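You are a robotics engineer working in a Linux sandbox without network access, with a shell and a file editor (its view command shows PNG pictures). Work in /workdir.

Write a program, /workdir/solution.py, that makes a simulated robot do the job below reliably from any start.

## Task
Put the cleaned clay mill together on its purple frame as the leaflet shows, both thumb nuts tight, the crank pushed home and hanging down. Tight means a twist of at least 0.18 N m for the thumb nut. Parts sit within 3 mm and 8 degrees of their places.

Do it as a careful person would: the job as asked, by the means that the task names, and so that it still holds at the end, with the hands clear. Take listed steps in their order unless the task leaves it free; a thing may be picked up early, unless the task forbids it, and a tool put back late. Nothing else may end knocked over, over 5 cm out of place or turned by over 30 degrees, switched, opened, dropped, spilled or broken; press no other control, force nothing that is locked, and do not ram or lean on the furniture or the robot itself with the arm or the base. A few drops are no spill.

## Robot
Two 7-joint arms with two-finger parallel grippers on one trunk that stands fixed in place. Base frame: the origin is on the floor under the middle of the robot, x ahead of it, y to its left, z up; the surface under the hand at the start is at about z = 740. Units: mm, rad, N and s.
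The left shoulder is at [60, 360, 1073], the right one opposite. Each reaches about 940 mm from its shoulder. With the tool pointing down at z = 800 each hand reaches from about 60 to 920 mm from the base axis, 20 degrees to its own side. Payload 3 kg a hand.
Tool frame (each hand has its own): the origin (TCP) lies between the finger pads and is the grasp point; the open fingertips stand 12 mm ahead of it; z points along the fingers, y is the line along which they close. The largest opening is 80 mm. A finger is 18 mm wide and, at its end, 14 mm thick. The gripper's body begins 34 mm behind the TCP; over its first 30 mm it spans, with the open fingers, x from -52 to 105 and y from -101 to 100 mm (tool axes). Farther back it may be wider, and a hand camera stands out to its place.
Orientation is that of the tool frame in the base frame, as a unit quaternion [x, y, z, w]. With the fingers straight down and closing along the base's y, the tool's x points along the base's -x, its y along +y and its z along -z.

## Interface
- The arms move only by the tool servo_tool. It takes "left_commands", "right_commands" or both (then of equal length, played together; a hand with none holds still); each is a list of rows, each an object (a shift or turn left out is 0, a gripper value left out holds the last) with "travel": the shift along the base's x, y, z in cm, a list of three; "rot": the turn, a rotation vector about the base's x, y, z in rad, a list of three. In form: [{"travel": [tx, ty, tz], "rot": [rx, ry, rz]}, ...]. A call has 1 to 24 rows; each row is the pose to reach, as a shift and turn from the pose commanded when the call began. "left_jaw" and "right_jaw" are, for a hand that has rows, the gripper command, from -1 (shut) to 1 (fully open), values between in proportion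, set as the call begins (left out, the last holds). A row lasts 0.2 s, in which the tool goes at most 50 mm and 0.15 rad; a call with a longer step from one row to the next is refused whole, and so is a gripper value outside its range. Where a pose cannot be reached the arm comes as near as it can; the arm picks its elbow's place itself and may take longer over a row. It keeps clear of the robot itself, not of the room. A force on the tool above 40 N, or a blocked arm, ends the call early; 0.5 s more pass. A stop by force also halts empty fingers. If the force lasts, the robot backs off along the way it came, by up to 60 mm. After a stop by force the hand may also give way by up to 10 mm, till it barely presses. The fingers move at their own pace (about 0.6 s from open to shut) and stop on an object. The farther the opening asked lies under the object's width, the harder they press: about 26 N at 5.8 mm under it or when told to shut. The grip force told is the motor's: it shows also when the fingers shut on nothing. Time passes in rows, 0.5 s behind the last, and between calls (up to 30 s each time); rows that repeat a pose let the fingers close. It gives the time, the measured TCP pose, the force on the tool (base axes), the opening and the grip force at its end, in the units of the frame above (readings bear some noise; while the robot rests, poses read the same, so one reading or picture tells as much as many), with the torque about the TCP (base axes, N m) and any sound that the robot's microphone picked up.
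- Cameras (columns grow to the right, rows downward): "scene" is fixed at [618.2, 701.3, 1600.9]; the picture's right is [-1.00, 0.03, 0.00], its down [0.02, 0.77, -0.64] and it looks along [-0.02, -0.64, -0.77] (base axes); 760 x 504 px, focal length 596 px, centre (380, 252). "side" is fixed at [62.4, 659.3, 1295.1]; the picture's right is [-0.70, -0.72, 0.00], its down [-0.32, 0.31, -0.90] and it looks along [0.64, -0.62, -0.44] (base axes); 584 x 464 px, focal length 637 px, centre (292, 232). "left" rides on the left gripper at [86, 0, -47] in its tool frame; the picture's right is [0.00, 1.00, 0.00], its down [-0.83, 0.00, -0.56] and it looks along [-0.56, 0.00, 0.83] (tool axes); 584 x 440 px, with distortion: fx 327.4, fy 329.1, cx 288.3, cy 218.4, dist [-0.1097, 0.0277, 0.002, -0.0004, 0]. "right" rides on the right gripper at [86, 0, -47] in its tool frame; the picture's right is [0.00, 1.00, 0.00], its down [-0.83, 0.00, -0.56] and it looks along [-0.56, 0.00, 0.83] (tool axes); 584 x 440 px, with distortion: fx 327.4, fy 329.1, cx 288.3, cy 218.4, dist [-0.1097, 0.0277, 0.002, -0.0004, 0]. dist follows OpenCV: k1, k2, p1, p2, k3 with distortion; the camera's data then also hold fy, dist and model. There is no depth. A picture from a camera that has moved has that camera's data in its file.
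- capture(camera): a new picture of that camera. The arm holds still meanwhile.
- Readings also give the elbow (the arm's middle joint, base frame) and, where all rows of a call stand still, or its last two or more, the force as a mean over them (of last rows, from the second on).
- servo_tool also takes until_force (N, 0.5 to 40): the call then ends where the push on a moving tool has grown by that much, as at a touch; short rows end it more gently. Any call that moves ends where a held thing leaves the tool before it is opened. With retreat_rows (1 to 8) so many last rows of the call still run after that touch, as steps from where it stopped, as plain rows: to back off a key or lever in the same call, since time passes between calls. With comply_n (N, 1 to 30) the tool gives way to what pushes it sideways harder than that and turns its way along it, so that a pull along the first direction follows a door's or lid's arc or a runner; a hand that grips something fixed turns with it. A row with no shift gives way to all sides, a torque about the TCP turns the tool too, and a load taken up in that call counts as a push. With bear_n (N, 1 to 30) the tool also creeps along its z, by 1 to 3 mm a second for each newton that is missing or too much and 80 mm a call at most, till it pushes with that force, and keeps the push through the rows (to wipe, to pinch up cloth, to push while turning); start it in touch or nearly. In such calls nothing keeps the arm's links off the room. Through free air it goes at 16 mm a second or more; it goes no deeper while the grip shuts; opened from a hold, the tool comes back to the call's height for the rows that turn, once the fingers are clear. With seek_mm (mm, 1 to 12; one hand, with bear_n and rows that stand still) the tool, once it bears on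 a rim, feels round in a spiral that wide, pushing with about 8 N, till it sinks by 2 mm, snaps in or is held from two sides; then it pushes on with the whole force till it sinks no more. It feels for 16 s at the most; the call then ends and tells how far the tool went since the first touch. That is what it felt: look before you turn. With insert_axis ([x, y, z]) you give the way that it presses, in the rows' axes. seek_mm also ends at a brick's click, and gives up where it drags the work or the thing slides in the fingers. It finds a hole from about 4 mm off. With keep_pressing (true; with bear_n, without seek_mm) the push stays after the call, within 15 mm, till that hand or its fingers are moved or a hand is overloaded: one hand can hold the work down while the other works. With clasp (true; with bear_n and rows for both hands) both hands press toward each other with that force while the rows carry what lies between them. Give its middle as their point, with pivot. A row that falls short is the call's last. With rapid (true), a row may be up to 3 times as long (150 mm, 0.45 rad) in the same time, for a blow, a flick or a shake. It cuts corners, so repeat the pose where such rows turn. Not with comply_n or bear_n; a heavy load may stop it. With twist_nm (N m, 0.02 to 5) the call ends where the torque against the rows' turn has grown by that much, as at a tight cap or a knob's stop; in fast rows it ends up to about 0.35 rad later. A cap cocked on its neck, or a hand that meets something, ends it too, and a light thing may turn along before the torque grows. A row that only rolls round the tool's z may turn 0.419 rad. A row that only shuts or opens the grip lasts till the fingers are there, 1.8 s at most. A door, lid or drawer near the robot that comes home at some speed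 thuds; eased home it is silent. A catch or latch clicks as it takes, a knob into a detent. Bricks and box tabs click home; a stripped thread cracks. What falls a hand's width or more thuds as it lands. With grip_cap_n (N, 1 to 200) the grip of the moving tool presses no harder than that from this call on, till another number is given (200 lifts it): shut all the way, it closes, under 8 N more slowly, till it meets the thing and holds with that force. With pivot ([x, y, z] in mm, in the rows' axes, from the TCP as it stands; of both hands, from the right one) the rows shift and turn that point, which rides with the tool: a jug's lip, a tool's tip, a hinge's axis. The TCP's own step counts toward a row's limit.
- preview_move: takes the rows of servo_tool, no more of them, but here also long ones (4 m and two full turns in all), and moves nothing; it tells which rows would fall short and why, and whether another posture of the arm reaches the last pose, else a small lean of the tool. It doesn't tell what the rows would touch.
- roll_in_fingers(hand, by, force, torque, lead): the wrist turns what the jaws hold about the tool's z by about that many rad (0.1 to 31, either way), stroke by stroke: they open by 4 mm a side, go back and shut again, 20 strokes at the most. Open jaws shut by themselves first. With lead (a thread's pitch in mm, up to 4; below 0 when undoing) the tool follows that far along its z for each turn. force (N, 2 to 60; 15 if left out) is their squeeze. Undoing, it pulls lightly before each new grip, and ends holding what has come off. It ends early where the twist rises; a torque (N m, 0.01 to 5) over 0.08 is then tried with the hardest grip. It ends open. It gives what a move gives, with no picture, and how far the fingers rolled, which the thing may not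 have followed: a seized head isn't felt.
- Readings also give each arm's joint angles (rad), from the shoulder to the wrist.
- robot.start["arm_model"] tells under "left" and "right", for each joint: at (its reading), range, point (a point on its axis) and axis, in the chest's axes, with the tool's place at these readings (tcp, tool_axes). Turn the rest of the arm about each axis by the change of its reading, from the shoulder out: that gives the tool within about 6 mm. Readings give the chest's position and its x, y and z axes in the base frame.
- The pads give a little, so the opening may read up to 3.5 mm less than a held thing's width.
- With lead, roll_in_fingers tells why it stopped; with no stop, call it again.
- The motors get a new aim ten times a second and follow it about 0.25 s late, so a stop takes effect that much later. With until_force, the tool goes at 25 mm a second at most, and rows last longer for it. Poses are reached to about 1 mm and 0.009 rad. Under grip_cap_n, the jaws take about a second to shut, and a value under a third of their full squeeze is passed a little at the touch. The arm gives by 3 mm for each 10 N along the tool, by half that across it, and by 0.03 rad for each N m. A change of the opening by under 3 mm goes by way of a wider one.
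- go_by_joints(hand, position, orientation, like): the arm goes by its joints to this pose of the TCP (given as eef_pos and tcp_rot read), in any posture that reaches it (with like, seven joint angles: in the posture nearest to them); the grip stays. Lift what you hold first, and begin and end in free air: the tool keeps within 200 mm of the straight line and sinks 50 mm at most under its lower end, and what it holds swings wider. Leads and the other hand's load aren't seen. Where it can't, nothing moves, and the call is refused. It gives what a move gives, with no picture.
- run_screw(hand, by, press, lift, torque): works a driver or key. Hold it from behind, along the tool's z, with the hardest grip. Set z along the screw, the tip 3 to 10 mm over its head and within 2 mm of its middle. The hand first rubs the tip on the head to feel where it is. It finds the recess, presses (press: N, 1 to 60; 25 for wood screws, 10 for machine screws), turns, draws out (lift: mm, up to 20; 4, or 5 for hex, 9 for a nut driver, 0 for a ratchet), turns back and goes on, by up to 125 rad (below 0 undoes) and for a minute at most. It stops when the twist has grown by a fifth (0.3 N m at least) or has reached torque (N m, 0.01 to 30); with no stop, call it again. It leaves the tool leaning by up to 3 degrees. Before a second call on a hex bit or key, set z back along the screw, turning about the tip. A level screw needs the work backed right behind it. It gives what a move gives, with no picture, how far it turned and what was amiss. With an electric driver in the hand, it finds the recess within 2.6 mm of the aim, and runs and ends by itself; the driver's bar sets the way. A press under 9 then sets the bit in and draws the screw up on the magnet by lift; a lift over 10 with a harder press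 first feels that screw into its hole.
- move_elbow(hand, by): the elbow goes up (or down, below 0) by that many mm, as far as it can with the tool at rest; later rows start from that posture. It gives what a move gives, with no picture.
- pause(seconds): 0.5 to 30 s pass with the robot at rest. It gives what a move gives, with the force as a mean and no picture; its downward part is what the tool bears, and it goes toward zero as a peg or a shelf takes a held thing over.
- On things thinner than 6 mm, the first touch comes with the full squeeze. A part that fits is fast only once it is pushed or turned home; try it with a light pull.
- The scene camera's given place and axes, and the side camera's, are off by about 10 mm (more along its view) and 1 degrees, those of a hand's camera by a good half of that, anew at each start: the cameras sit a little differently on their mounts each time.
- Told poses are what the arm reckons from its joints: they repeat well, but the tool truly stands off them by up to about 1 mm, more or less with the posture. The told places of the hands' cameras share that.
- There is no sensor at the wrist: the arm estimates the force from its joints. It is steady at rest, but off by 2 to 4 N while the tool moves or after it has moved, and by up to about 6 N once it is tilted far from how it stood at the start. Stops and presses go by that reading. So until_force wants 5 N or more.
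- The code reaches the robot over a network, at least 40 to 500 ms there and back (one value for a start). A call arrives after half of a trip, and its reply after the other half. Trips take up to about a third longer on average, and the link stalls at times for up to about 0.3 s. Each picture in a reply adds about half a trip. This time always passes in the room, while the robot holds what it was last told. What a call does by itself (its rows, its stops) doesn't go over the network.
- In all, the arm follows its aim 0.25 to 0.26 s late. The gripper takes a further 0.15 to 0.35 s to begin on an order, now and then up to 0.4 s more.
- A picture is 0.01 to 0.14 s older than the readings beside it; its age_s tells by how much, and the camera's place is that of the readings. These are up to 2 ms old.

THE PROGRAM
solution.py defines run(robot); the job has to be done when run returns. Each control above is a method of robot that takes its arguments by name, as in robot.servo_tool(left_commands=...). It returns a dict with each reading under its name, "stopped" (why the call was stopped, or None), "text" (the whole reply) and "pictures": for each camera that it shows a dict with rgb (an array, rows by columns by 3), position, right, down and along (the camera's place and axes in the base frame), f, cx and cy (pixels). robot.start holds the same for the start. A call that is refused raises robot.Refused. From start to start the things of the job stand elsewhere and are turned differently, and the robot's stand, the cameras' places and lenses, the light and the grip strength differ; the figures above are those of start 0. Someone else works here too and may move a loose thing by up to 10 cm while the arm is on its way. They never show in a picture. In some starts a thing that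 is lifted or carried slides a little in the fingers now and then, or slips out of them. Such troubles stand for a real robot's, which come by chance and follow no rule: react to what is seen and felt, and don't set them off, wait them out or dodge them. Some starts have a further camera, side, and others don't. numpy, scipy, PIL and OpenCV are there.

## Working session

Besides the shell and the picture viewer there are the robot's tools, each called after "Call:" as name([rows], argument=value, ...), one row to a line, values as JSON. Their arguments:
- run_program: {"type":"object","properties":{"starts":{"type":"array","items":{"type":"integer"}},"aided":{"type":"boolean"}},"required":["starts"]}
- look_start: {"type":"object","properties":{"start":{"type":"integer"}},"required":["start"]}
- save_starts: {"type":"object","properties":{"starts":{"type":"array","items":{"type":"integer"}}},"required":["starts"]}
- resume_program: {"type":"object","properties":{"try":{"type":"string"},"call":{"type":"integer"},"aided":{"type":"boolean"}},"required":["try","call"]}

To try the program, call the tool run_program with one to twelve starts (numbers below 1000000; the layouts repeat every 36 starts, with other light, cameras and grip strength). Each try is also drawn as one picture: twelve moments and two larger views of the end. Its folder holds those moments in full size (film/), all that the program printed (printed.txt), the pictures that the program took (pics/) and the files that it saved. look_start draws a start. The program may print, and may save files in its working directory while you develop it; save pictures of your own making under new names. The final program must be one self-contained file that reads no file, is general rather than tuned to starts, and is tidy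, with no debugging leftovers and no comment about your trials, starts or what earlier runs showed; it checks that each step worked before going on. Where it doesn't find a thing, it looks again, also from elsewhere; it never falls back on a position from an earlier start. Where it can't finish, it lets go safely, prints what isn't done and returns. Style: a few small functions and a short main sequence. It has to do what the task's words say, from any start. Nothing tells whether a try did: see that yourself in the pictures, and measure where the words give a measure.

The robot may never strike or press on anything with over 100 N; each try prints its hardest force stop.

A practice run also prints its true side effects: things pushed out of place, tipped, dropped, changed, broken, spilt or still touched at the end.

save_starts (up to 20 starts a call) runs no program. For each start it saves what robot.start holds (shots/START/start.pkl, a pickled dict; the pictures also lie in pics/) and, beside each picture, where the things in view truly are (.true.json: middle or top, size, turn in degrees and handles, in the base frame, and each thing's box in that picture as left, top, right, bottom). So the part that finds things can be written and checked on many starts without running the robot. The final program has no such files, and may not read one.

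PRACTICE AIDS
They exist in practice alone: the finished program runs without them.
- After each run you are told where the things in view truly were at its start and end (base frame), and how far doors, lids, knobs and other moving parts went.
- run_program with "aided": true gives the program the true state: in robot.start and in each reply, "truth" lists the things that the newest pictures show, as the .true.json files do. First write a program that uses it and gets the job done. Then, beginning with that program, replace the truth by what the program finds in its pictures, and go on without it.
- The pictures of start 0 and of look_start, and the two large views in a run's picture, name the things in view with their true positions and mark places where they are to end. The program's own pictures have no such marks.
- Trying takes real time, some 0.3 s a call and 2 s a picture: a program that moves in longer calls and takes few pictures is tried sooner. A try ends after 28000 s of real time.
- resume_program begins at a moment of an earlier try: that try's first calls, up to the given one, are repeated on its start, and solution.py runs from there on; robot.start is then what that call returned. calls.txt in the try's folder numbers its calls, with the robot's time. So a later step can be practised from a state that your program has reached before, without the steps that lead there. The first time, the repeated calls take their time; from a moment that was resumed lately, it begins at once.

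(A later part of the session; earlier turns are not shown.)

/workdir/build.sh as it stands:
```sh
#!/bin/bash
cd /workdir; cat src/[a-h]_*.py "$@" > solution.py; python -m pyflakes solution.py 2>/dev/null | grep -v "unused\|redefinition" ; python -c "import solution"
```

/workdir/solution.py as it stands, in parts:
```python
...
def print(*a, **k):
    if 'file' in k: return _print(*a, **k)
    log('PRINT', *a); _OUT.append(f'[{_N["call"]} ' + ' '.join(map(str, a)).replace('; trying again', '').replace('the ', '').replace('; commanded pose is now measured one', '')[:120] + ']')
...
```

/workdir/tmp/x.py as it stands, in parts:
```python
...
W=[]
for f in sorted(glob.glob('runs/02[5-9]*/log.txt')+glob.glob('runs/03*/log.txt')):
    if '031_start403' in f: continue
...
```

```bash
cd /workdir && sed -i "s#glob.glob('runs/02\[5-9\]\*/log.txt')+glob.glob('runs/03\*/log.txt')#glob.glob('runs/036*/log.txt')#" tmp/x.py && cp tmp/x.py tmp/twist.py && python - < tmp/x.py; for a in "036_start453 33 50" "036_start454 152 170" "034_start437 224 243"; do ./lg.sh $a 130 | grep "FIND\|^ v\|PRINT" | head -5; done; ./build.sh; wc solution.py; awk 'length>127' solution.py | wc -l; python -m pyflakes solution.py 2>&1 | head
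```

```text
27
flat {25.4: 1, 25.5: 12, 25.6: 3, 25.7: 2}
0 22.5 flat 2 last 1 [0.25 0.17 0.12 0.24 0.31 0.3  0.41] m4 0.31 sd 0.03
22.5 25.5 flat 4 last 3 [0.24 0.29 0.31 0.3  0.32 0.21 0.33] m4 0.29 sd 0.04
25.5 29 flat 10 last 10 [0.33 0.3  0.36 0.35 0.34 0.34 0.47] m4 0.37 sd 0.05
29 40 flat 8 last 7 [0.35 0.39 0.38 0.33 0.39 0.37 0.4 ] m4 0.37 sd 0.06
[19.95  21.275 25.95  27.7   29.95  32.8  ]
no pry, accepted [('036_start448', 21, 0.54), ('036_start450', 37, 0.66), ('036_start455', 41, 0.48)]
 v34 TRAY sup 0.92 moved [0.22 0.81 -0.03] [0. 0. 0.24] at [904.62 -356.99 748.99]
PRINT the tray was not between the fingers; trying again
FIND tray [43 45 47] [923.82 -422.61 748.99 -0. -0. -148.25]
 v49 TRAY sup 0.94 moved [-0.3 0.7 -0.04] [0. 0. 0.18] at [923.52 -421.91 748.94]
 v154 COVER sup 0.93 moved [-0.91 0.17 -0.02] [0. -0. 0.28] at [548.2 -37.18 744.87]
PRINT the cover was not between the fingers; trying again
 v226 NUT sup 0.74 moved [-0.57 0.17 -0.] [0. -0. 0.] at [558.14 129.65 747.92]
PRINT the nut was not between the fingers; trying again
FIND nut [235 237 239 241] [529.47 196.91 748.01 -0. -0. 0.]
 v244 NUT sup 0.78 moved [-0.54 -0.08 -0.] [0. 0. 0.] at [528.94 196.83 748.01]
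 1731 11532 90388 solution.py
0
python3.13: No module named pyflakes
```

```bash
cd /workdir && python - <<'E'
f='src/a_geometry.py'; s=open(f).read()
if not s.startswith('"""'):
    open(f,'w').write('''"""Puts the clay mill together in the leaflet's order: tray, rollers, scrapers, covers, thumb nuts, crank.

The hand cameras find the frame and the parts by fitting their shapes to the pictures. Each part is picked up, looked
at in the fingers, eased into its seat and checked there. One that slips or is moved is looked for and taken again.
"""
'''+s)
E
./build.sh; python - <<'E'
import ast,re,collections
src=open('/workdir/solution.py').read(); t=ast.parse(src)
words=collections.Counter(re.findall(r'\w+',re.sub(r'"""[\s\S]*?"""|#.*','',src)))
names={n.name for n in ast.walk(t) if isinstance(n,(ast.FunctionDef,ast.ClassDef))}|{n.id for n in ast.walk(t) if isinstance(n,ast.Name) and isinstance(n.ctx,ast.Store)}|{n.attr for n in ast.walk(t) if isinstance(n,ast.Attribute) and isinstance(n.ctx,ast.Store)}|{a.asname or a.name for n in ast.walk(t) if isinstance(n,(ast.Import,ast.ImportFrom)) for a in n.names}
print('unused',[n for n in names if words[n]<2])
for f in ast.walk(t):
    if isinstance(f,ast.FunctionDef):
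        st={n.id for n in ast.walk(f) if isinstance(n,ast.Name) and isinstance(n.ctx,ast.Store)}|{a.arg for a in f.args.args}
        ld={n.id for n in ast.walk(f) if isinstance(n,ast.Name) and isinstance(n.ctx,ast.Load)}
        if st-ld-{'_','self'}: print(f.name,st-ld-{'_','self'})
print(sorted(((f.end_lineno-f.lineno+1,f.name) for f in ast.walk(t) if isinstance(f,ast.FunctionDef)))[-5:])
E
grep -n -i "print(\|open(\|truth\|debug\|trial\b\|pickle" solution.py; rm -rf tmp/src_037; cp -r src tmp/src_037
```

```text
unused ['run']
[(23, 'room'), (23, 'rummage'), (25, 'fit'), (26, 'route'), (28, 'survey')]
479:def footprint(shape, pose, half):
495:        body = footprint(shape, turn(Z, yaw) @ lie, half)
510:    """Improves many rows of numbers side by side, by trial and error. Returns the best ones, sorted, and their costs.
1711:            print(f"{trouble}; trying again")
1734:        print(f"giving up: {trouble}. Not in place: {', '.join(p.kind.name for p in place.parts if not p.seated)}")
```

Call:
run_program(starts=[456,457,458,459,460,461,462,463,464,465,466,467])

```text
start 456: the program ran to its end; ended at 1077 s after 383 calls; force stops 0; side effects: none; picture: runs/037_start456/film.png
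truly, at the start (base frame, mm): steel roller middle [622.0, 127.0, 763.0], turned -149.0 degrees; scraper plate middle [534.0, 75.0, 771.0], turned -59.0 degrees; bearing cover middle [755.0, -339.0, 745.0], turned 143.0 degrees; steel roller middle [671.0, 156.0, 763.0], turned 31.0 degrees; scraper plate middle [572.0, 98.0, 771.0], turned -59.0 degrees; bearing cover middle [614.0, -248.0, 745.0], turned -129.0 degrees; catch tray middle [933.0, -287.0, 749.0], turned 31.0 degrees; crank handle middle [616.0, -379.0, 749.0], turned -70.0 degrees; thumb nut middle [399.0, -274.0, 748.0], turned 69.0 degrees; thumb nut middle [570.0, -160.0, 748.0], turned -169.0 degrees; black daisy bead middle [625.0, -517.0, 759.0], turned 127.0 degrees; pink round bead middle [685.0, -494.0, 756.0], turned -159.0 degrees; silver end cap middle [625.0, -563.0, 756.0], turned 90.0 degrees; bead board middle [655.0, -540.0, 748.0], turned -90.0 degrees; yellow drum bead middle [685.0, -540.0, 757.0], turned 164.0 degrees; drying rest middle [603.0, 116.0, 750.0], turned -59.0 degrees
truly, at the end (base frame, mm): steel roller middle [718.0, -100.0, 831.0], turned 0.0 degrees; scraper plate middle [663.0, -100.0, 823.0], turned -90.0 degrees; bearing cover middle [705.0, -12.0, 851.0], turned 90.0 degrees; steel roller middle [692.0, -100.0, 831.0], turned 180.0 degrees; scraper plate middle [747.0, -100.0, 823.0], turned -90.0 degrees; bearing cover middle [705.0, -188.0, 851.0], turned -90.0 degrees; catch tray middle [705.0, -100.0, 755.0], turned -90.0 degrees; crank handle middle [690.0, -212.0, 800.0], turned -90.0 degrees; thumb nut middle [705.0, -188.0, 864.0], turned 174.0 degrees; thumb nut middle [705.0, -12.0, 864.0], turned 178.0 degrees; black daisy bead middle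 [625.0, -517.0, 759.0], turned 127.0 degrees; silver end cap middle [625.0, -563.0, 756.0], turned 90.0 degrees; bead board middle [655.0, -540.0, 748.0], turned -90.0 degrees; pink round bead middle [685.0, -494.0, 756.0], turned -159.0 degrees; yellow drum bead middle [685.0, -540.0, 757.0], turned 164.0 degrees; purple round bead middle [685.0, -586.0, 757.0], turned 90.0 degrees

start 457: the program ran to its end; ended at 1423 s after 443 calls; force stops 0; side effects: none; picture: runs/037_start457/film.png
truly, at the start (base frame, mm): steel roller middle [727.0, 271.0, 763.0], turned 176.0 degrees; scraper plate middle [624.0, 278.0, 771.0], turned -94.0 degrees; bearing cover middle [576.0, -76.0, 745.0], turned 140.0 degrees; steel roller middle [784.0, 267.0, 763.0], turned -4.0 degrees; scraper plate middle [669.0, 275.0, 771.0], turned -94.0 degrees; bearing cover middle [717.0, -196.0, 745.0], turned 71.0 degrees; catch tray middle [927.0, -182.0, 749.0], turned -61.0 degrees; crank handle middle [639.0, -298.0, 749.0], turned -73.0 degrees; thumb nut middle [595.0, 69.0, 748.0], turned 152.0 degrees; thumb nut middle [511.0, 83.0, 748.0], turned 77.0 degrees; drying rest middle [704.0, 272.0, 750.0], turned -94.0 degrees; pink round bead middle [685.0, -394.0, 756.0], turned -159.0 degrees; black daisy bead middle [625.0, -417.0, 759.0], turned 127.0 degrees
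truly, at the end (base frame, mm): steel roller middle [718.0, 0.0, 831.0], turned 0.0 degrees; scraper plate middle [663.0, -1.0, 823.0], turned -90.0 degrees; bearing cover middle [705.0, 88.0, 851.0], turned -90.0 degrees; steel roller middle [691.0, 0.0, 831.0], turned 0.0 degrees; scraper plate middle [747.0, -1.0, 823.0], turned -90.0 degrees; bearing cover middle [705.0, -88.0, 851.0], turned 90.0 degrees; catch tray middle [705.0, 0.0, 755.0], turned 90.0 degrees; crank handle middle [691.0, -112.0, 800.0], turned -90.0 degrees; thumb nut middle [705.0, 88.0, 864.0], turned -35.0 degrees; thumb nut middle [705.0, -88.0, 864.0], turned 9.0 degrees; silver end cap middle [625.0, -463.0, 756.0], turned 90.0 degrees; black daisy bead middle [625.0, -417.0, 759.0], turned 127.0 degrees; bead board middle [655.0, -440.0, 748.0], turned -90.0 degrees; purple round bead middle [685.0, -486.0, 757.0], turned 90.0 degrees; yellow drum bead middle [685.0, -440.0, 757.0], turned 164.0 degrees; pink round bead middle [685.0, -394.0, 756.0], turned -159.0 degrees
the cover is no longer where it was; trying again
the right arm was stopped on its way: stopped in row 1 (right hand): the held thing left the tool; the commanded pose is now the measured one; trying again
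the right arm was stopped on its way: stopped in row 17 (right hand): the held thing left the tool; the commanded pose is now the measured one; trying again

start 458: the program ran to its end; ended at 1416 s after 486 calls; force stops 0; side effects: none; picture: runs/037_start458/film.png
truly, at the start (base frame, mm): steel roller middle [712.0, 241.0, 763.0], turned -173.0 degrees; scraper plate middle [610.0, 228.0, 771.0], turned -83.0 degrees; bearing cover middle [685.0, -185.0, 745.0], turned -137.0 degrees; steel roller middle [769.0, 248.0, 763.0], turned 7.0 degrees; scraper plate middle [655.0, 234.0, 771.0], turned -83.0 degrees; bearing cover middle [557.0, -56.0, 745.0], turned 128.0 degrees; catch tray middle [855.0, -266.0, 749.0], turned 25.0 degrees; crank handle middle [513.0, -173.0, 749.0], turned -66.0 degrees; thumb nut middle [452.0, 118.0, 748.0], turned -140.0 degrees; thumb nut middle [552.0, 70.0, 748.0], turned 18.0 degrees; drying rest middle [690.0, 239.0, 750.0], turned -83.0 degrees; black daisy bead middle [625.0, -417.0, 759.0], turned 127.0 degrees; leaflet middle [926.0, 146.0, 873.0], turned -91.0 degrees; pink round bead middle [685.0, -394.0, 756.0], turned -159.0 degrees; yellow drum bead middle [685.0, -440.0, 757.0], turned 164.0 degrees; bead board middle [655.0, -440.0, 748.0], turned -90.0 degrees
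truly, at the end (base frame, mm): steel roller middle [719.0, 0.0, 831.0], turned -180.0 degrees; scraper plate middle [663.0, -1.0, 823.0], turned -90.0 degrees; bearing cover middle [705.0, -87.0, 851.0], turned 90.0 degrees; steel roller middle [691.0, 0.0, 831.0], turned -180.0 degrees; scraper plate middle [747.0, 1.0, 823.0], turned -90.0 degrees; bearing cover middle [705.0, 88.0, 851.0], turned 90.0 degrees; catch tray middle [705.0, 0.0, 755.0], turned 90.0 degrees; crank handle middle [690.0, -112.0, 800.0], turned -90.0 degrees; thumb nut middle [705.0, -88.0, 864.0], turned 25.0 degrees; thumb nut middle [705.0, 88.0, 864.0], turned 11.0 degrees; silver end cap middle [625.0, -463.0, 756.0], turned 90.0 degrees; black daisy bead middle [625.0, -417.0, 759.0], turned 127.0 degrees; bead board middle [655.0, -440.0, 748.0], turned -90.0 degrees; purple round bead middle [685.0, -486.0, 757.0], turned 90.0 degrees; yellow drum bead middle [685.0, -440.0, 757.0], turned 164.0 degrees; pink round bead middle [685.0, -394.0, 756.0], turned -159.0 degrees
the tray has slid too far in the fingers; trying again
the left arm was stopped on its way: stopped in row 7 (left hand): the held thing left the tool; the commanded pose is now the measured one; trying again

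start 459: the program ran to its end; ended at 1145 s after 356 calls; force stops 0; side effects: none; picture: runs/037_start459/film.png
truly, at the start (base frame, mm): steel roller middle [612.0, 264.0, 763.0], turned -165.0 degrees; scraper plate middle [513.0, 238.0, 771.0], turned -75.0 degrees; bearing cover middle [863.0, -149.0, 745.0], turned 132.0 degrees; steel roller middle [667.0, 279.0, 763.0], turned 15.0 degrees; scraper plate middle [556.0, 249.0, 771.0], turned -75.0 degrees; bearing cover middle [668.0, -297.0, 745.0], turned 4.0 degrees; catch tray middle [814.0, -269.0, 749.0], turned 151.0 degrees; crank handle middle [540.0, -141.0, 749.0], turned -70.0 degrees; thumb nut middle [602.0, -245.0, 748.0], turned -16.0 degrees; thumb nut middle [755.0, 122.0, 748.0], turned 58.0 degrees; drying rest middle [590.0, 258.0, 750.0], turned -75.0 degrees; black daisy bead middle [625.0, -417.0, 759.0], turned 127.0 degrees; pink round bead middle [685.0, -394.0, 756.0], turned -159.0 degrees; silver end cap middle [625.0, -463.0, 756.0], turned 90.0 degrees; bead board middle [655.0, -440.0, 748.0], turned -90.0 degrees; yellow drum bead middle [685.0, -440.0, 757.0], turned 164.0 degrees
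truly, at the end (base frame, mm): steel roller middle [692.0, -1.0, 831.0], turned 180.0 degrees; scraper plate middle [747.0, 1.0, 823.0], turned -90.0 degrees; bearing cover middle [705.0, -87.0, 851.0], turned 90.0 degrees; steel roller middle [718.0, 1.0, 831.0], turned 0.0 degrees; scraper plate middle [663.0, -1.0, 823.0], turned -90.0 degrees; bearing cover middle [705.0, 88.0, 851.0], turned 90.0 degrees; catch tray middle [705.0, 1.0, 755.0], turned -90.0 degrees; crank handle middle [690.0, -112.0, 800.0], turned -90.0 degrees; thumb nut middle [705.0, 88.0, 864.0], turned -26.0 degrees; thumb nut middle [705.0, -88.0, 864.0], turned 49.0 degrees; silver end cap middle [625.0, -463.0, 756.0], turned 90.0 degrees; black daisy bead middle [625.0, -417.0, 759.0], turned 127.0 degrees; bead board middle [655.0, -440.0, 748.0], turned -90.0 degrees; purple round bead middle [685.0, -486.0, 757.0], turned 90.0 degrees; yellow drum bead middle [685.0, -440.0, 757.0], turned 164.0 degrees; pink round bead middle [685.0, -394.0, 756.0], turned -159.0 degrees

start 460: the program ran to its end; ended at 1041 s after 367 calls; force stops 0; side effects: none; picture: runs/037_start460/film.png
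truly, at the start (base frame, mm): steel roller middle [655.0, 250.0, 763.0], turned 160.0 degrees; scraper plate middle [558.0, 285.0, 771.0], turned -110.0 degrees; bearing cover middle [455.0, -166.0, 745.0], turned 158.0 degrees; steel roller middle [709.0, 231.0, 763.0], turned -20.0 degrees; scraper plate middle [601.0, 270.0, 771.0], turned -110.0 degrees; bearing cover middle [556.0, -327.0, 745.0], turned -70.0 degrees; catch tray middle [892.0, -212.0, 749.0], turned -164.0 degrees; crank handle middle [584.0, -150.0, 749.0], turned -70.0 degrees; thumb nut middle [865.0, -70.0, 748.0], turned -149.0 degrees; thumb nut middle [584.0, -10.0, 748.0], turned 145.0 degrees; black daisy bead middle [625.0, -417.0, 759.0], turned 127.0 degrees; pink round bead middle [685.0, -394.0, 756.0], turned -159.0 degrees; pen blank middle [795.0, -405.0, 822.0], turned -90.0 degrees; yellow drum bead middle [685.0, -440.0, 757.0], turned 164.0 degrees; silver end cap middle [625.0, -463.0, 756.0], turned 90.0 degrees; bead board middle [655.0, -440.0, 748.0], turned -90.0 degrees
truly, at the end (base frame, mm): steel roller middle [692.0, -1.0, 831.0], turned 180.0 degrees; scraper plate middle [663.0, -1.0, 823.0], turned -90.0 degrees; bearing cover middle [705.0, 89.0, 851.0], turned -90.0 degrees; steel roller middle [718.0, 0.0, 831.0], turned 0.0 degrees; scraper plate middle [747.0, 0.0, 823.0], turned -90.0 degrees; bearing cover middle [705.0, -88.0, 851.0], turned 90.0 degrees; catch tray middle [705.0, 0.0, 755.0], turned -90.0 degrees; crank handle middle [690.0, -112.0, 800.0], turned -91.0 degrees; thumb nut middle [705.0, -88.0, 864.0], turned -108.0 degrees; thumb nut middle [705.0, 88.0, 864.0], turned 128.0 degrees; silver end cap middle [625.0, -463.0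, 756.0], turned 90.0 degrees; black daisy bead middle [625.0, -417.0, 759.0], turned 127.0 degrees; bead board middle [655.0, -440.0, 748.0], turned -90.0 degrees; purple round bead middle [685.0, -486.0, 757.0], turned 90.0 degrees; yellow drum bead middle [685.0, -440.0, 757.0], turned 164.0 degrees; pink round bead middle [685.0, -394.0, 756.0], turned -159.0 degrees

start 461: the program ran to its end; ended at 1151 s after 447 calls; force stops 0; side effects: none; picture: runs/037_start461/film.png
truly, at the start (base frame, mm): steel roller middle [617.0, 167.0, 763.0], turned -145.0 degrees; scraper plate middle [533.0, 108.0, 771.0], turned -55.0 degrees; bearing cover middle [601.0, -52.0, 745.0], turned -162.0 degrees; steel roller middle [664.0, 200.0, 763.0], turned 35.0 degrees; scraper plate middle [570.0, 134.0, 771.0], turned -55.0 degrees; bearing cover middle [739.0, -248.0, 745.0], turned -133.0 degrees; catch tray middle [904.0, -290.0, 749.0], turned -117.0 degrees; crank handle middle [593.0, -219.0, 749.0], turned -105.0 degrees; thumb nut middle [498.0, -48.0, 748.0], turned 13.0 degrees; thumb nut middle [486.0, -265.0, 748.0], turned 177.0 degrees; drying rest middle [599.0, 154.0, 750.0], turned -55.0 degrees; leaflet middle [869.0, 96.0, 873.0], turned -82.0 degrees; black daisy bead middle [625.0, -467.0, 759.0], turned 127.0 degrees; pink round bead middle [685.0, -444.0, 756.0], turned -159.0 degrees; silver end cap middle [625.0, -513.0, 756.0], turned 90.0 degrees; yellow drum bead middle [685.0, -490.0, 757.0], turned 164.0 degrees
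truly, at the end (base frame, mm): steel roller middle [691.0, -50.0, 831.0], turned -180.0 degrees; scraper plate middle [663.0, -50.0, 823.0], turned -90.0 degrees; bearing cover middle [705.0, 38.0, 851.0], turned -90.0 degrees; steel roller middle [718.0, -50.0, 831.0], turned 0.0 degrees; scraper plate middle [747.0, -49.0, 823.0], turned -90.0 degrees; bearing cover middle [705.0, -138.0, 851.0], turned 90.0 degrees; catch tray middle [705.0, -50.0, 755.0], turned -90.0 degrees; crank handle middle [690.0, -162.0, 800.0], turned -90.0 degrees; thumb nut middle [705.0, 38.0, 864.0], turned 117.0 degrees; thumb nut middle [705.0, -138.0, 864.0], turned 161.0 degrees; black daisy bead middle [625.0, -467.0, 759.0], turned 127.0 degrees; silver end cap middle [625.0, -513.0, 756.0], turned 90.0 degrees; bead board middle [655.0, -490.0, 748.0], turned -90.0 degrees; yellow drum bead middle [685.0, -490.0, 757.0], turned 164.0 degrees; pink round bead middle [685.0, -444.0, 756.0], turned -159.0 degrees; purple round bead middle [685.0, -536.0, 757.0], turned 90.0 degrees
the tray was not between the fingers; trying again
the tray was not between the fingers; trying again
the crank is no longer where it was; trying again

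start 462: the program ran to its end; ended at 1112 s after 397 calls; force stops 0; side effects: none; picture: runs/037_start462/film.png
truly, at the start (base frame, mm): steel roller middle [688.0, 273.0, 763.0], turned 158.0 degrees; scraper plate middle [593.0, 312.0, 771.0], turned -112.0 degrees; bearing cover middle [595.0, 53.0, 745.0], turned -178.0 degrees; steel roller middle [741.0, 252.0, 763.0], turned -22.0 degrees; scraper plate middle [634.0, 295.0, 771.0], turned -112.0 degrees; bearing cover middle [748.0, -279.0, 745.0], turned -93.0 degrees; catch tray middle [838.0, -148.0, 749.0], turned 141.0 degrees; crank handle middle [641.0, -177.0, 749.0], turned -121.0 degrees; thumb nut middle [533.0, 90.0, 748.0], turned -2.0 degrees; thumb nut middle [485.0, 59.0, 748.0], turned -105.0 degrees; drying rest middle [667.0, 282.0, 750.0], turned -112.0 degrees
truly, at the end (base frame, mm): steel roller middle [691.0, 50.0, 831.0], turned 0.0 degrees; scraper plate middle [663.0, 50.0, 823.0], turned -90.0 degrees; bearing cover middle [705.0, 138.0, 851.0], turned -90.0 degrees; steel roller middle [718.0, 49.0, 831.0], turned 0.0 degrees; scraper plate middle [747.0, 50.0, 823.0], turned -90.0 degrees; bearing cover middle [705.0, -38.0, 851.0], turned -90.0 degrees; catch tray middle [706.0, 50.0, 755.0], turned 90.0 degrees; crank handle middle [690.0, -62.0, 800.0], turned -90.0 degrees; thumb nut middle [705.0, 138.0, 864.0], turned -69.0 degrees; thumb nut middle [705.0, -38.0, 864.0], turned 122.0 degrees; silver end cap middle [625.0, -413.0, 756.0], turned 90.0 degrees; black daisy bead middle [625.0, -367.0, 759.0], turned 127.0 degrees; bead board middle [655.0, -390.0, 748.0], turned -90.0 degrees; purple round bead middle [685.0,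 -436.0, 757.0], turned 90.0 degrees; yellow drum bead middle [685.0, -390.0, 757.0], turned 164.0 degrees; pink round bead middle [685.0, -344.0, 756.0], turned -159.0 degrees
the tray has slid too far in the fingers; trying again

start 463: the program ran to its end; ended at 1277 s after 485 calls; force stops 0; side effects: none; picture: runs/037_start463/film.png
truly, at the start (base frame, mm): steel roller middle [717.0, 246.0, 763.0], turned -173.0 degrees; scraper plate middle [615.0, 234.0, 771.0], turned -83.0 degrees; bearing cover middle [800.0, -26.0, 745.0], turned 179.0 degrees; steel roller middle [773.0, 253.0, 763.0], turned 7.0 degrees; scraper plate middle [659.0, 239.0, 771.0], turned -83.0 degrees; bearing cover middle [540.0, -138.0, 745.0], turned -101.0 degrees; catch tray middle [892.0, -186.0, 749.0], turned -160.0 degrees; crank handle middle [579.0, -259.0, 749.0], turned -106.0 degrees; thumb nut middle [457.0, 110.0, 748.0], turned -58.0 degrees; thumb nut middle [725.0, -325.0, 748.0], turned 21.0 degrees; drying rest middle [694.0, 244.0, 750.0], turned -83.0 degrees; black daisy bead middle [625.0, -417.0, 759.0], turned 127.0 degrees; pink round bead middle [685.0, -394.0, 756.0], turned -159.0 degrees; leaflet middle [941.0, 99.0, 873.0], turned -90.0 degrees
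truly, at the end (base frame, mm): steel roller middle [718.0, 0.0, 831.0], turned 0.0 degrees; scraper plate middle [663.0, 1.0, 823.0], turned -90.0 degrees; bearing cover middle [706.0, 88.0, 851.0], turned 90.0 degrees; steel roller middle [692.0, -1.0, 831.0], turned 180.0 degrees; scraper plate middle [747.0, 0.0, 823.0], turned -90.0 degrees; bearing cover middle [705.0, -88.0, 851.0], turned -90.0 degrees; catch tray middle [704.0, 0.0, 755.0], turned -90.0 degrees; crank handle middle [690.0, -112.0, 800.0], turned -90.0 degrees; thumb nut middle [705.0, 88.0, 864.0], turned 117.0 degrees; thumb nut middle [705.0, -88.0, 864.0], turned -111.0 degrees; silver end cap middle [625.0, -463.0, 756.0], turned 90.0 degrees; black daisy bead middle [625.0, -417.0, 759.0], turned 127.0 degrees; bead board middle [655.0, -440.0, 748.0], turned -90.0 degrees; purple round bead middle [685.0, -486.0, 757.0], turned 90.0 degrees; yellow drum bead middle [685.0, -440.0, 757.0], turned 164.0 degrees; pink round bead middle [685.0, -394.0, 756.0], turned -159.0 degrees
the cover was not between the fingers; trying again
the right arm was stopped on its way: stopped in row 8 (right hand): the held thing left the tool; the commanded pose is now the measured one; trying again
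the left arm was stopped on its way: stopped in row 9 (left hand): the held thing left the tool; the commanded pose is now the measured one; trying again
the scraper did not go in; trying again
the crank slipped out of the fingers; trying again

start 464: the program ran to its end; ended at 1257 s after 421 calls; force stops 0; side effects: none; picture: runs/037_start464/film.png
truly, at the start (base frame, mm): steel roller middle [643.0, 300.0, 763.0], turned 161.0 degrees; scraper plate middle [545.0, 334.0, 771.0], turned -109.0 degrees; bearing cover middle [629.0, -59.0, 745.0], turned -154.0 degrees; steel roller middle [696.0, 281.0, 763.0], turned -19.0 degrees; scraper plate middle [588.0, 319.0, 771.0], turned -109.0 degrees; bearing cover middle [677.0, -223.0, 745.0], turned -112.0 degrees; catch tray middle [883.0, -215.0, 749.0], turned -54.0 degrees; crank handle middle [497.0, -113.0, 749.0], turned -110.0 degrees; thumb nut middle [476.0, 78.0, 748.0], turned -95.0 degrees; thumb nut middle [641.0, 42.0, 748.0], turned 114.0 degrees; drying rest middle [621.0, 308.0, 750.0], turned -109.0 degrees; black daisy bead middle [625.0, -367.0, 759.0], turned 127.0 degrees; pink round bead middle [685.0, -344.0, 756.0], turned -159.0 degrees; pen blank middle [795.0, -355.0, 822.0], turned -90.0 degrees; yellow drum bead middle [685.0, -390.0, 757.0], turned 164.0 degrees
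truly, at the end (base frame, mm): steel roller middle [691.0, 50.0, 831.0], turned -180.0 degrees; scraper plate middle [663.0, 51.0, 823.0], turned -90.0 degrees; bearing cover middle [704.0, 138.0, 851.0], turned -90.0 degrees; steel roller middle [718.0, 50.0, 831.0], turned 0.0 degrees; scraper plate middle [747.0, 51.0, 823.0], turned -90.0 degrees; bearing cover middle [705.0, -38.0, 851.0], turned 90.0 degrees; catch tray middle [705.0, 51.0, 755.0], turned 90.0 degrees; crank handle middle [690.0, -62.0, 800.0], turned -90.0 degrees; thumb nut middle [705.0, 138.0, 864.0], turned 14.0 degrees; thumb nut middle [705.0, -38.0, 864.0], turned -140.0 degrees; silver end cap middle [625.0, -413.0, 756.0], turned 90.0 degrees; black daisy bead middle [625.0, -367.0, 759.0], turned 127.0 degrees; bead board middle [655.0, -390.0, 748.0], turned -90.0 degrees; drying rest middle [622.0, 307.0, 750.0], turned -109.0 degrees; purple round bead middle [685.0, -436.0, 757.0], turned 90.0 degrees; yellow drum bead middle [685.0, -390.0, 757.0], turned 164.0 degrees

start 465: the program ran to its end; ended at 1276 s after 422 calls; force stops 0; side effects: none; picture: runs/037_start465/film.png
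truly, at the start (base frame, mm): steel roller middle [653.0, 223.0, 763.0], turned -156.0 degrees; scraper plate middle [559.0, 181.0, 771.0], turned -66.0 degrees; bearing cover middle [721.0, -169.0, 745.0], turned -27.0 degrees; steel roller middle [705.0, 246.0, 763.0], turned 24.0 degrees; scraper plate middle [600.0, 199.0, 771.0], turned -66.0 degrees; bearing cover middle [827.0, -195.0, 745.0], turned 142.0 degrees; catch tray middle [517.0, -16.0, 749.0], turned -14.0 degrees; crank handle middle [590.0, -215.0, 749.0], turned -127.0 degrees; thumb nut middle [795.0, 124.0, 748.0], turned -48.0 degrees; thumb nut middle [803.0, -52.0, 748.0], turned -67.0 degrees; pink round bead middle [685.0, -394.0, 756.0], turned -159.0 degrees; black daisy bead middle [625.0, -417.0, 759.0], turned 127.0 degrees; pen blank middle [795.0, -405.0, 822.0], turned -90.0 degrees; yellow drum bead middle [685.0, -440.0, 757.0], turned 164.0 degrees; bead board middle [655.0, -440.0, 748.0], turned -90.0 degrees; silver end cap middle [625.0, -463.0, 756.0], turned 90.0 degrees
truly, at the end (base frame, mm): steel roller middle [692.0, -1.0, 831.0], turned 180.0 degrees; scraper plate middle [663.0, -1.0, 823.0], turned -90.0 degrees; bearing cover middle [705.0, 88.0, 851.0], turned -90.0 degrees; steel roller middle [719.0, 0.0, 831.0], turned -180.0 degrees; scraper plate middle [747.0, 0.0, 823.0], turned -90.0 degrees; bearing cover middle [705.0, -88.0, 851.0], turned 90.0 degrees; catch tray middle [705.0, 0.0, 755.0], turned 90.0 degrees; crank handle middle [690.0, -112.0, 800.0], turned -90.0 degrees; thumb nut middle [705.0, -88.0, 864.0], turned -92.0 degrees; thumb nut middle [705.0, 88.0, 864.0], turned 25.0 degrees; silver end cap middle [625.0, -463.0, 756.0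], turned 90.0 degrees; black daisy bead middle [625.0, -417.0, 759.0], turned 127.0 degrees; bead board middle [655.0, -440.0, 748.0], turned -90.0 degrees; purple round bead middle [685.0, -486.0, 757.0], turned 90.0 degrees; yellow drum bead middle [685.0, -440.0, 757.0], turned 164.0 degrees; pink round bead middle [685.0, -394.0, 756.0], turned -159.0 degrees
the left arm was stopped on its way: stopped in row 17 (left hand): the held thing left the tool; the commanded pose is now the measured one; trying again
the tray slipped out of the fingers; trying again
the left arm was stopped on its way: stopped in row 8 (left hand): the held thing left the tool; the commanded pose is now the measured one; trying again

start 466: the program ran to its end; ended at 1289 s after 432 calls; force stops 0; side effects: none; picture: runs/037_start466/film.png
truly, at the start (base frame, mm): steel roller middle [634.0, 161.0, 763.0], turned -146.0 degrees; scraper plate middle [549.0, 104.0, 771.0], turned -56.0 degrees; bearing cover middle [665.0, -228.0, 745.0], turned 108.0 degrees; steel roller middle [681.0, 193.0, 763.0], turned 34.0 degrees; scraper plate middle [586.0, 129.0, 771.0], turned -56.0 degrees; bearing cover middle [378.0, -193.0, 745.0], turned -43.0 degrees; catch tray middle [930.0, -240.0, 749.0], turned -29.0 degrees; crank handle middle [645.0, -340.0, 749.0], turned -75.0 degrees; thumb nut middle [547.0, -171.0, 748.0], turned -30.0 degrees; thumb nut middle [797.0, -198.0, 748.0], turned 58.0 degrees; drying rest middle [615.0, 149.0, 750.0], turned -56.0 degrees; black daisy bead middle [625.0, -467.0, 759.0], turned 127.0 degrees; pink round bead middle [685.0, -444.0, 756.0], turned -159.0 degrees; silver end cap middle [625.0, -513.0,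 756.0], turned 90.0 degrees; bead board middle [655.0, -490.0, 748.0], turned -90.0 degrees; yellow drum bead middle [685.0, -490.0, 757.0], turned 164.0 degrees
truly, at the end (base frame, mm): steel roller middle [691.0, -51.0, 831.0], turned -180.0 degrees; scraper plate middle [747.0, -50.0, 823.0], turned -90.0 degrees; bearing cover middle [705.0, 38.0, 851.0], turned 90.0 degrees; steel roller middle [718.0, -50.0, 831.0], turned 0.0 degrees; scraper plate middle [663.0, -49.0, 823.0], turned -90.0 degrees; bearing cover middle [705.0, -138.0, 851.0], turned 90.0 degrees; catch tray middle [705.0, -50.0, 755.0], turned 90.0 degrees; crank handle middle [691.0, -162.0, 800.0], turned -91.0 degrees; thumb nut middle [705.0, 38.0, 864.0], turned 144.0 degrees; thumb nut middle [705.0, -138.0, 864.0], turned -66.0 degrees; black daisy bead middle [625.0, -467.0, 759.0], turned 127.0 degrees; silver end cap middle [625.0, -513.0, 756.0], turned 90.0 degrees; bead board middle [655.0, -490.0, 748.0], turned -90.0 degrees; yellow drum bead middle [685.0, -490.0, 757.0], turned 164.0 degrees; pink round bead middle [685.0, -444.0, 756.0], turned -159.0 degrees; purple round bead middle [685.0, -536.0, 757.0], turned 90.0 degrees

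start 467: the program ran to its end; ended at 1016 s after 372 calls; force stops 0; side effects: none; picture: runs/037_start467/film.png
truly, at the start (base frame, mm): steel roller middle [718.0, 223.0, 763.0], turned 161.0 degrees; scraper plate middle [620.0, 256.0, 771.0], turned -109.0 degrees; bearing cover middle [580.0, -118.0, 745.0], turned -97.0 degrees; steel roller middle [772.0, 205.0, 763.0], turned -19.0 degrees; scraper plate middle [663.0, 242.0, 771.0], turned -109.0 degrees; bearing cover middle [544.0, 5.0, 745.0], turned 127.0 degrees; catch tray middle [860.0, -186.0, 749.0], turned -23.0 degrees; crank handle middle [585.0, -203.0, 749.0], turned -112.0 degrees; thumb nut middle [781.0, -25.0, 748.0], turned 161.0 degrees; thumb nut middle [689.0, -308.0, 748.0], turned 16.0 degrees; black daisy bead middle [625.0, -417.0, 759.0], turned 127.0 degrees; pink round bead middle [685.0, -394.0, 756.0], turned -159.0 degrees; silver end cap middle [625.0, -463.0, 756.0], turned 90.0 degrees; bead board middle [655.0, -440.0, 748.0], turned -90.0 degrees; yellow drum bead middle [685.0, -440.0, 757.0], turned 164.0 degrees; drying rest middle [696.0, 230.0, 750.0], turned -109.0 degrees
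truly, at the end (base frame, mm): steel roller middle [692.0, 0.0, 831.0], turned 180.0 degrees; scraper plate middle [663.0, 0.0, 823.0], turned -90.0 degrees; bearing cover middle [705.0, -88.0, 851.0], turned 90.0 degrees; steel roller middle [718.0, 0.0, 831.0], turned 0.0 degrees; scraper plate middle [747.0, -1.0, 823.0], turned -90.0 degrees; bearing cover middle [705.0, 87.0, 851.0], turned -90.0 degrees; catch tray middle [705.0, 1.0, 755.0], turned 90.0 degrees; crank handle middle [690.0, -112.0, 800.0], turned -91.0 degrees; thumb nut middle [705.0, 88.0, 864.0], turned 175.0 degrees; thumb nut middle [705.0, -88.0, 864.0], turned -106.0 degrees; silver end cap middle [625.0, -463.0, 756.0], turned 90.0 degrees; black daisy bead middle [625.0, -417.0, 759.0], turned 127.0 degrees; bead board middle [655.0, -440.0, 748.0], turned -90.0 degrees; purple round bead middle [685.0, -486.0, 757.0], turned 90.0 degrees; yellow drum bead middle [685.0, -440.0, 757.0], turned 164.0 degrees; pink round bead middle [685.0, -394.0, 756.0], turned -159.0 degrees
```

```bash
cd /workdir && ls -la solution.py && wc -l solution.py && md5sum solution.py && cp solution.py /tmp/sol_check.py && cat build.sh && python3 -m py_compile solution.py && echo compiled && grep -n "open(\|truth\|imwrite\|pickle\|np.save\|np.load" solution.py; grep -n "print(" solution.py
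```

```text
-rw-r--r-- 1 agent agent 90734 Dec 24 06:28 solution.py
1736 solution.py
531b6ee3f3cf76bb20ec2f8457d39877  solution.py
#!/bin/bash
cd /workdir; cat src/[a-h]_*.py "$@" > solution.py; python -m pyflakes solution.py 2>/dev/null | grep -v "unused\|redefinition" ; python -c "import solution"
compiled
479:def footprint(shape, pose, half):
495:        body = footprint(shape, turn(Z, yaw) @ lie, half)
1711:            print(f"{trouble}; trying again")
1734:        print(f"giving up: {trouble}. Not in place: {', '.join(p.kind.name for p in place.parts if not p.seated)}")
```

```bash
cd /workdir && sed -n 1,60p solution.py && echo ... && tail -n 90 solution.py
```

```text
"""Puts the clay mill together in the leaflet's order: tray, rollers, scrapers, covers, thumb nuts, crank.

The hand cameras find the frame and the parts by fitting their shapes to the pictures. Each part is picked up, looked
at in the fingers, eased into its seat and checked there. One that slips or is moved is looked for and taken again.
"""
import heapq
import itertools
from collections import namedtuple
from contextlib import suppress
from functools import cached_property

import cv2
import numpy as np
from scipy.ndimage import binary_dilation, binary_erosion
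from scipy.spatial import cKDTree
from scipy.spatial.transform import Rotation

X, Y, Z = np.eye(3)
RANDOM = np.random.default_rng(0)


# ---------------------------------------------------------------- poses (4 x 4, mm)

def shift(x=0.0, y=0.0, z=0.0):
    pose = np.eye(4)
    pose[:3, 3] = x, y, z
    return pose


def turn(axis, degrees):
    return twist([0, 0, 0, *(np.radians(degrees) * np.asarray(axis))])


def twist(six):
    """The pose given by a shift and a rotation vector."""
    pose = shift(*six[:3])
    pose[:3, :3] = cv2.Rodrigues(np.array(six[3:], float))[0]
    return pose


def inverse(pose):
    back = np.eye(4)
    back[:3, :3] = pose[:3, :3].T
    back[:3, 3] = -pose[:3, 3] @ pose[:3, :3]
    return back


def apply(pose, points):
    return np.asarray(points, float) @ pose[:3, :3].T + pose[:3, 3]


def unit(vector):
    return vector / (np.linalg.norm(vector, axis=-1, keepdims=True) + 1e-12)


def ramp(value, low, high):
    return np.clip((value - low) / (high - low), 0, 1)


def gap(start, end):
...
            if support > 0.22 + shows_through(views[0], kind.shape, pose, place.frame, screens) and sits(kind, pose, due):
                part.pose, part.seated = due, True
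                return
    raise part.lose(due, "does not sit in its place")


def fill(place, seat):
    """Puts a part into its seat, unless one is in already, makes it fast and checks it."""
    due, slack = place.frame @ seat.pose, {"tray": 0, "nut": 7, "crank": 18}.get(seat.name, 2.5)
    part = next((part for part in found(place, seat.name) if sits(part.kind, part.pose, due, slack)), None)
    arm = place.arms[int(seat.pose[1, 3] <= 0)]
    if part is None:
        arm, sitting = get_hold(place, seat)
        part = arm.part
        insert(place, arm, sitting, seat)
    if seat.name == "nut":
        screw_down(place, arm, part, seat)
    elif seat.name == "crank":
        hang_crank(place, arm, seat)
    elif arm.part:
        let_go(arm, due)
    check_seat(place, arm, part, seat.pose)


def hemmed_in(place, part):
    """Whether the filled mill would keep the hands from a part."""
    mill = [apply(place.frame @ seat.pose, one.kind.shape.skin) for seat in SEATS for one in place.loose(seat.name)[:1]]
    method, cloud = METHODS[part.kind.name], np.vstack([place.cloud(), *mill])
    return all(cost_to_pick(arm, options, part.pose, cloud).min() > 4
               for options in (method.fitting, method.fetching) for arm in place.arms)


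def fetch_early(place):
    """Moves hemmed-in parts to the open table. Dragging waits till the tray is out of the way."""
    if place.holder:
        put_aside(place, place.holder)
    for part in place.loose("cover", "nut"):
        for _ in range(5):
            found(place, part.kind.name)
            due = hemmed_in(place, part) and (not place.loose("tray") or plan_fetching(place, [part]))
            if not (due and get_at(place, [part])):
                break
            if place.holder:
                put_aside(place, place.holder)


def regroup(place):
    """After a mishap: notes what has slipped out, and lifts the empty hands clear of whatever may lie about."""
    for arm in place.arms:
        if arm.part and (arm.empty or arm.opening > arm.grip.width + 6):
            arm.part.lose(arm.tool)
            arm.part = None
        if arm.rise(20 if arm.part else np.inf) == "out of reach" or arm.contorted:
            arm.unwind()


def persist(step, place, *details):
    """Runs a step, and runs it again after a mishap, more and more differently."""
    for mishaps in range(12):
        for arm in place.arms:
            arm.unrest, arm.balked = np.clip(mishaps - 1, 0, 4), arm.balked[-4:] if mishaps else []
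        try:
            return step(place, *details)
        except Trouble as trouble:
            print(f"{trouble}; trying again")
            regroup(place)
    raise Trouble("too many mishaps in one step")


def withdraw(place):
    """Sets down whatever is still held and takes both hands away."""
    for arm in sorted(place.arms, key=lambda arm: arm.part is None):
        if arm.part:
            put_aside(place, arm)
        place.park(arm)


def run(robot):
    place = Workplace(robot)
    try:
        persist(survey, place)
        for index, seat in enumerate(SEATS):
            if index < 2:
                with suppress(Trouble):
                    persist(fetch_early, place)
            persist(fill, place, seat)
    except Trouble as trouble:
        print(f"giving up: {trouble}. Not in place: {', '.join(p.kind.name for p in place.parts if not p.seated)}")
    with suppress(Trouble):
        persist(withdraw, place)
```

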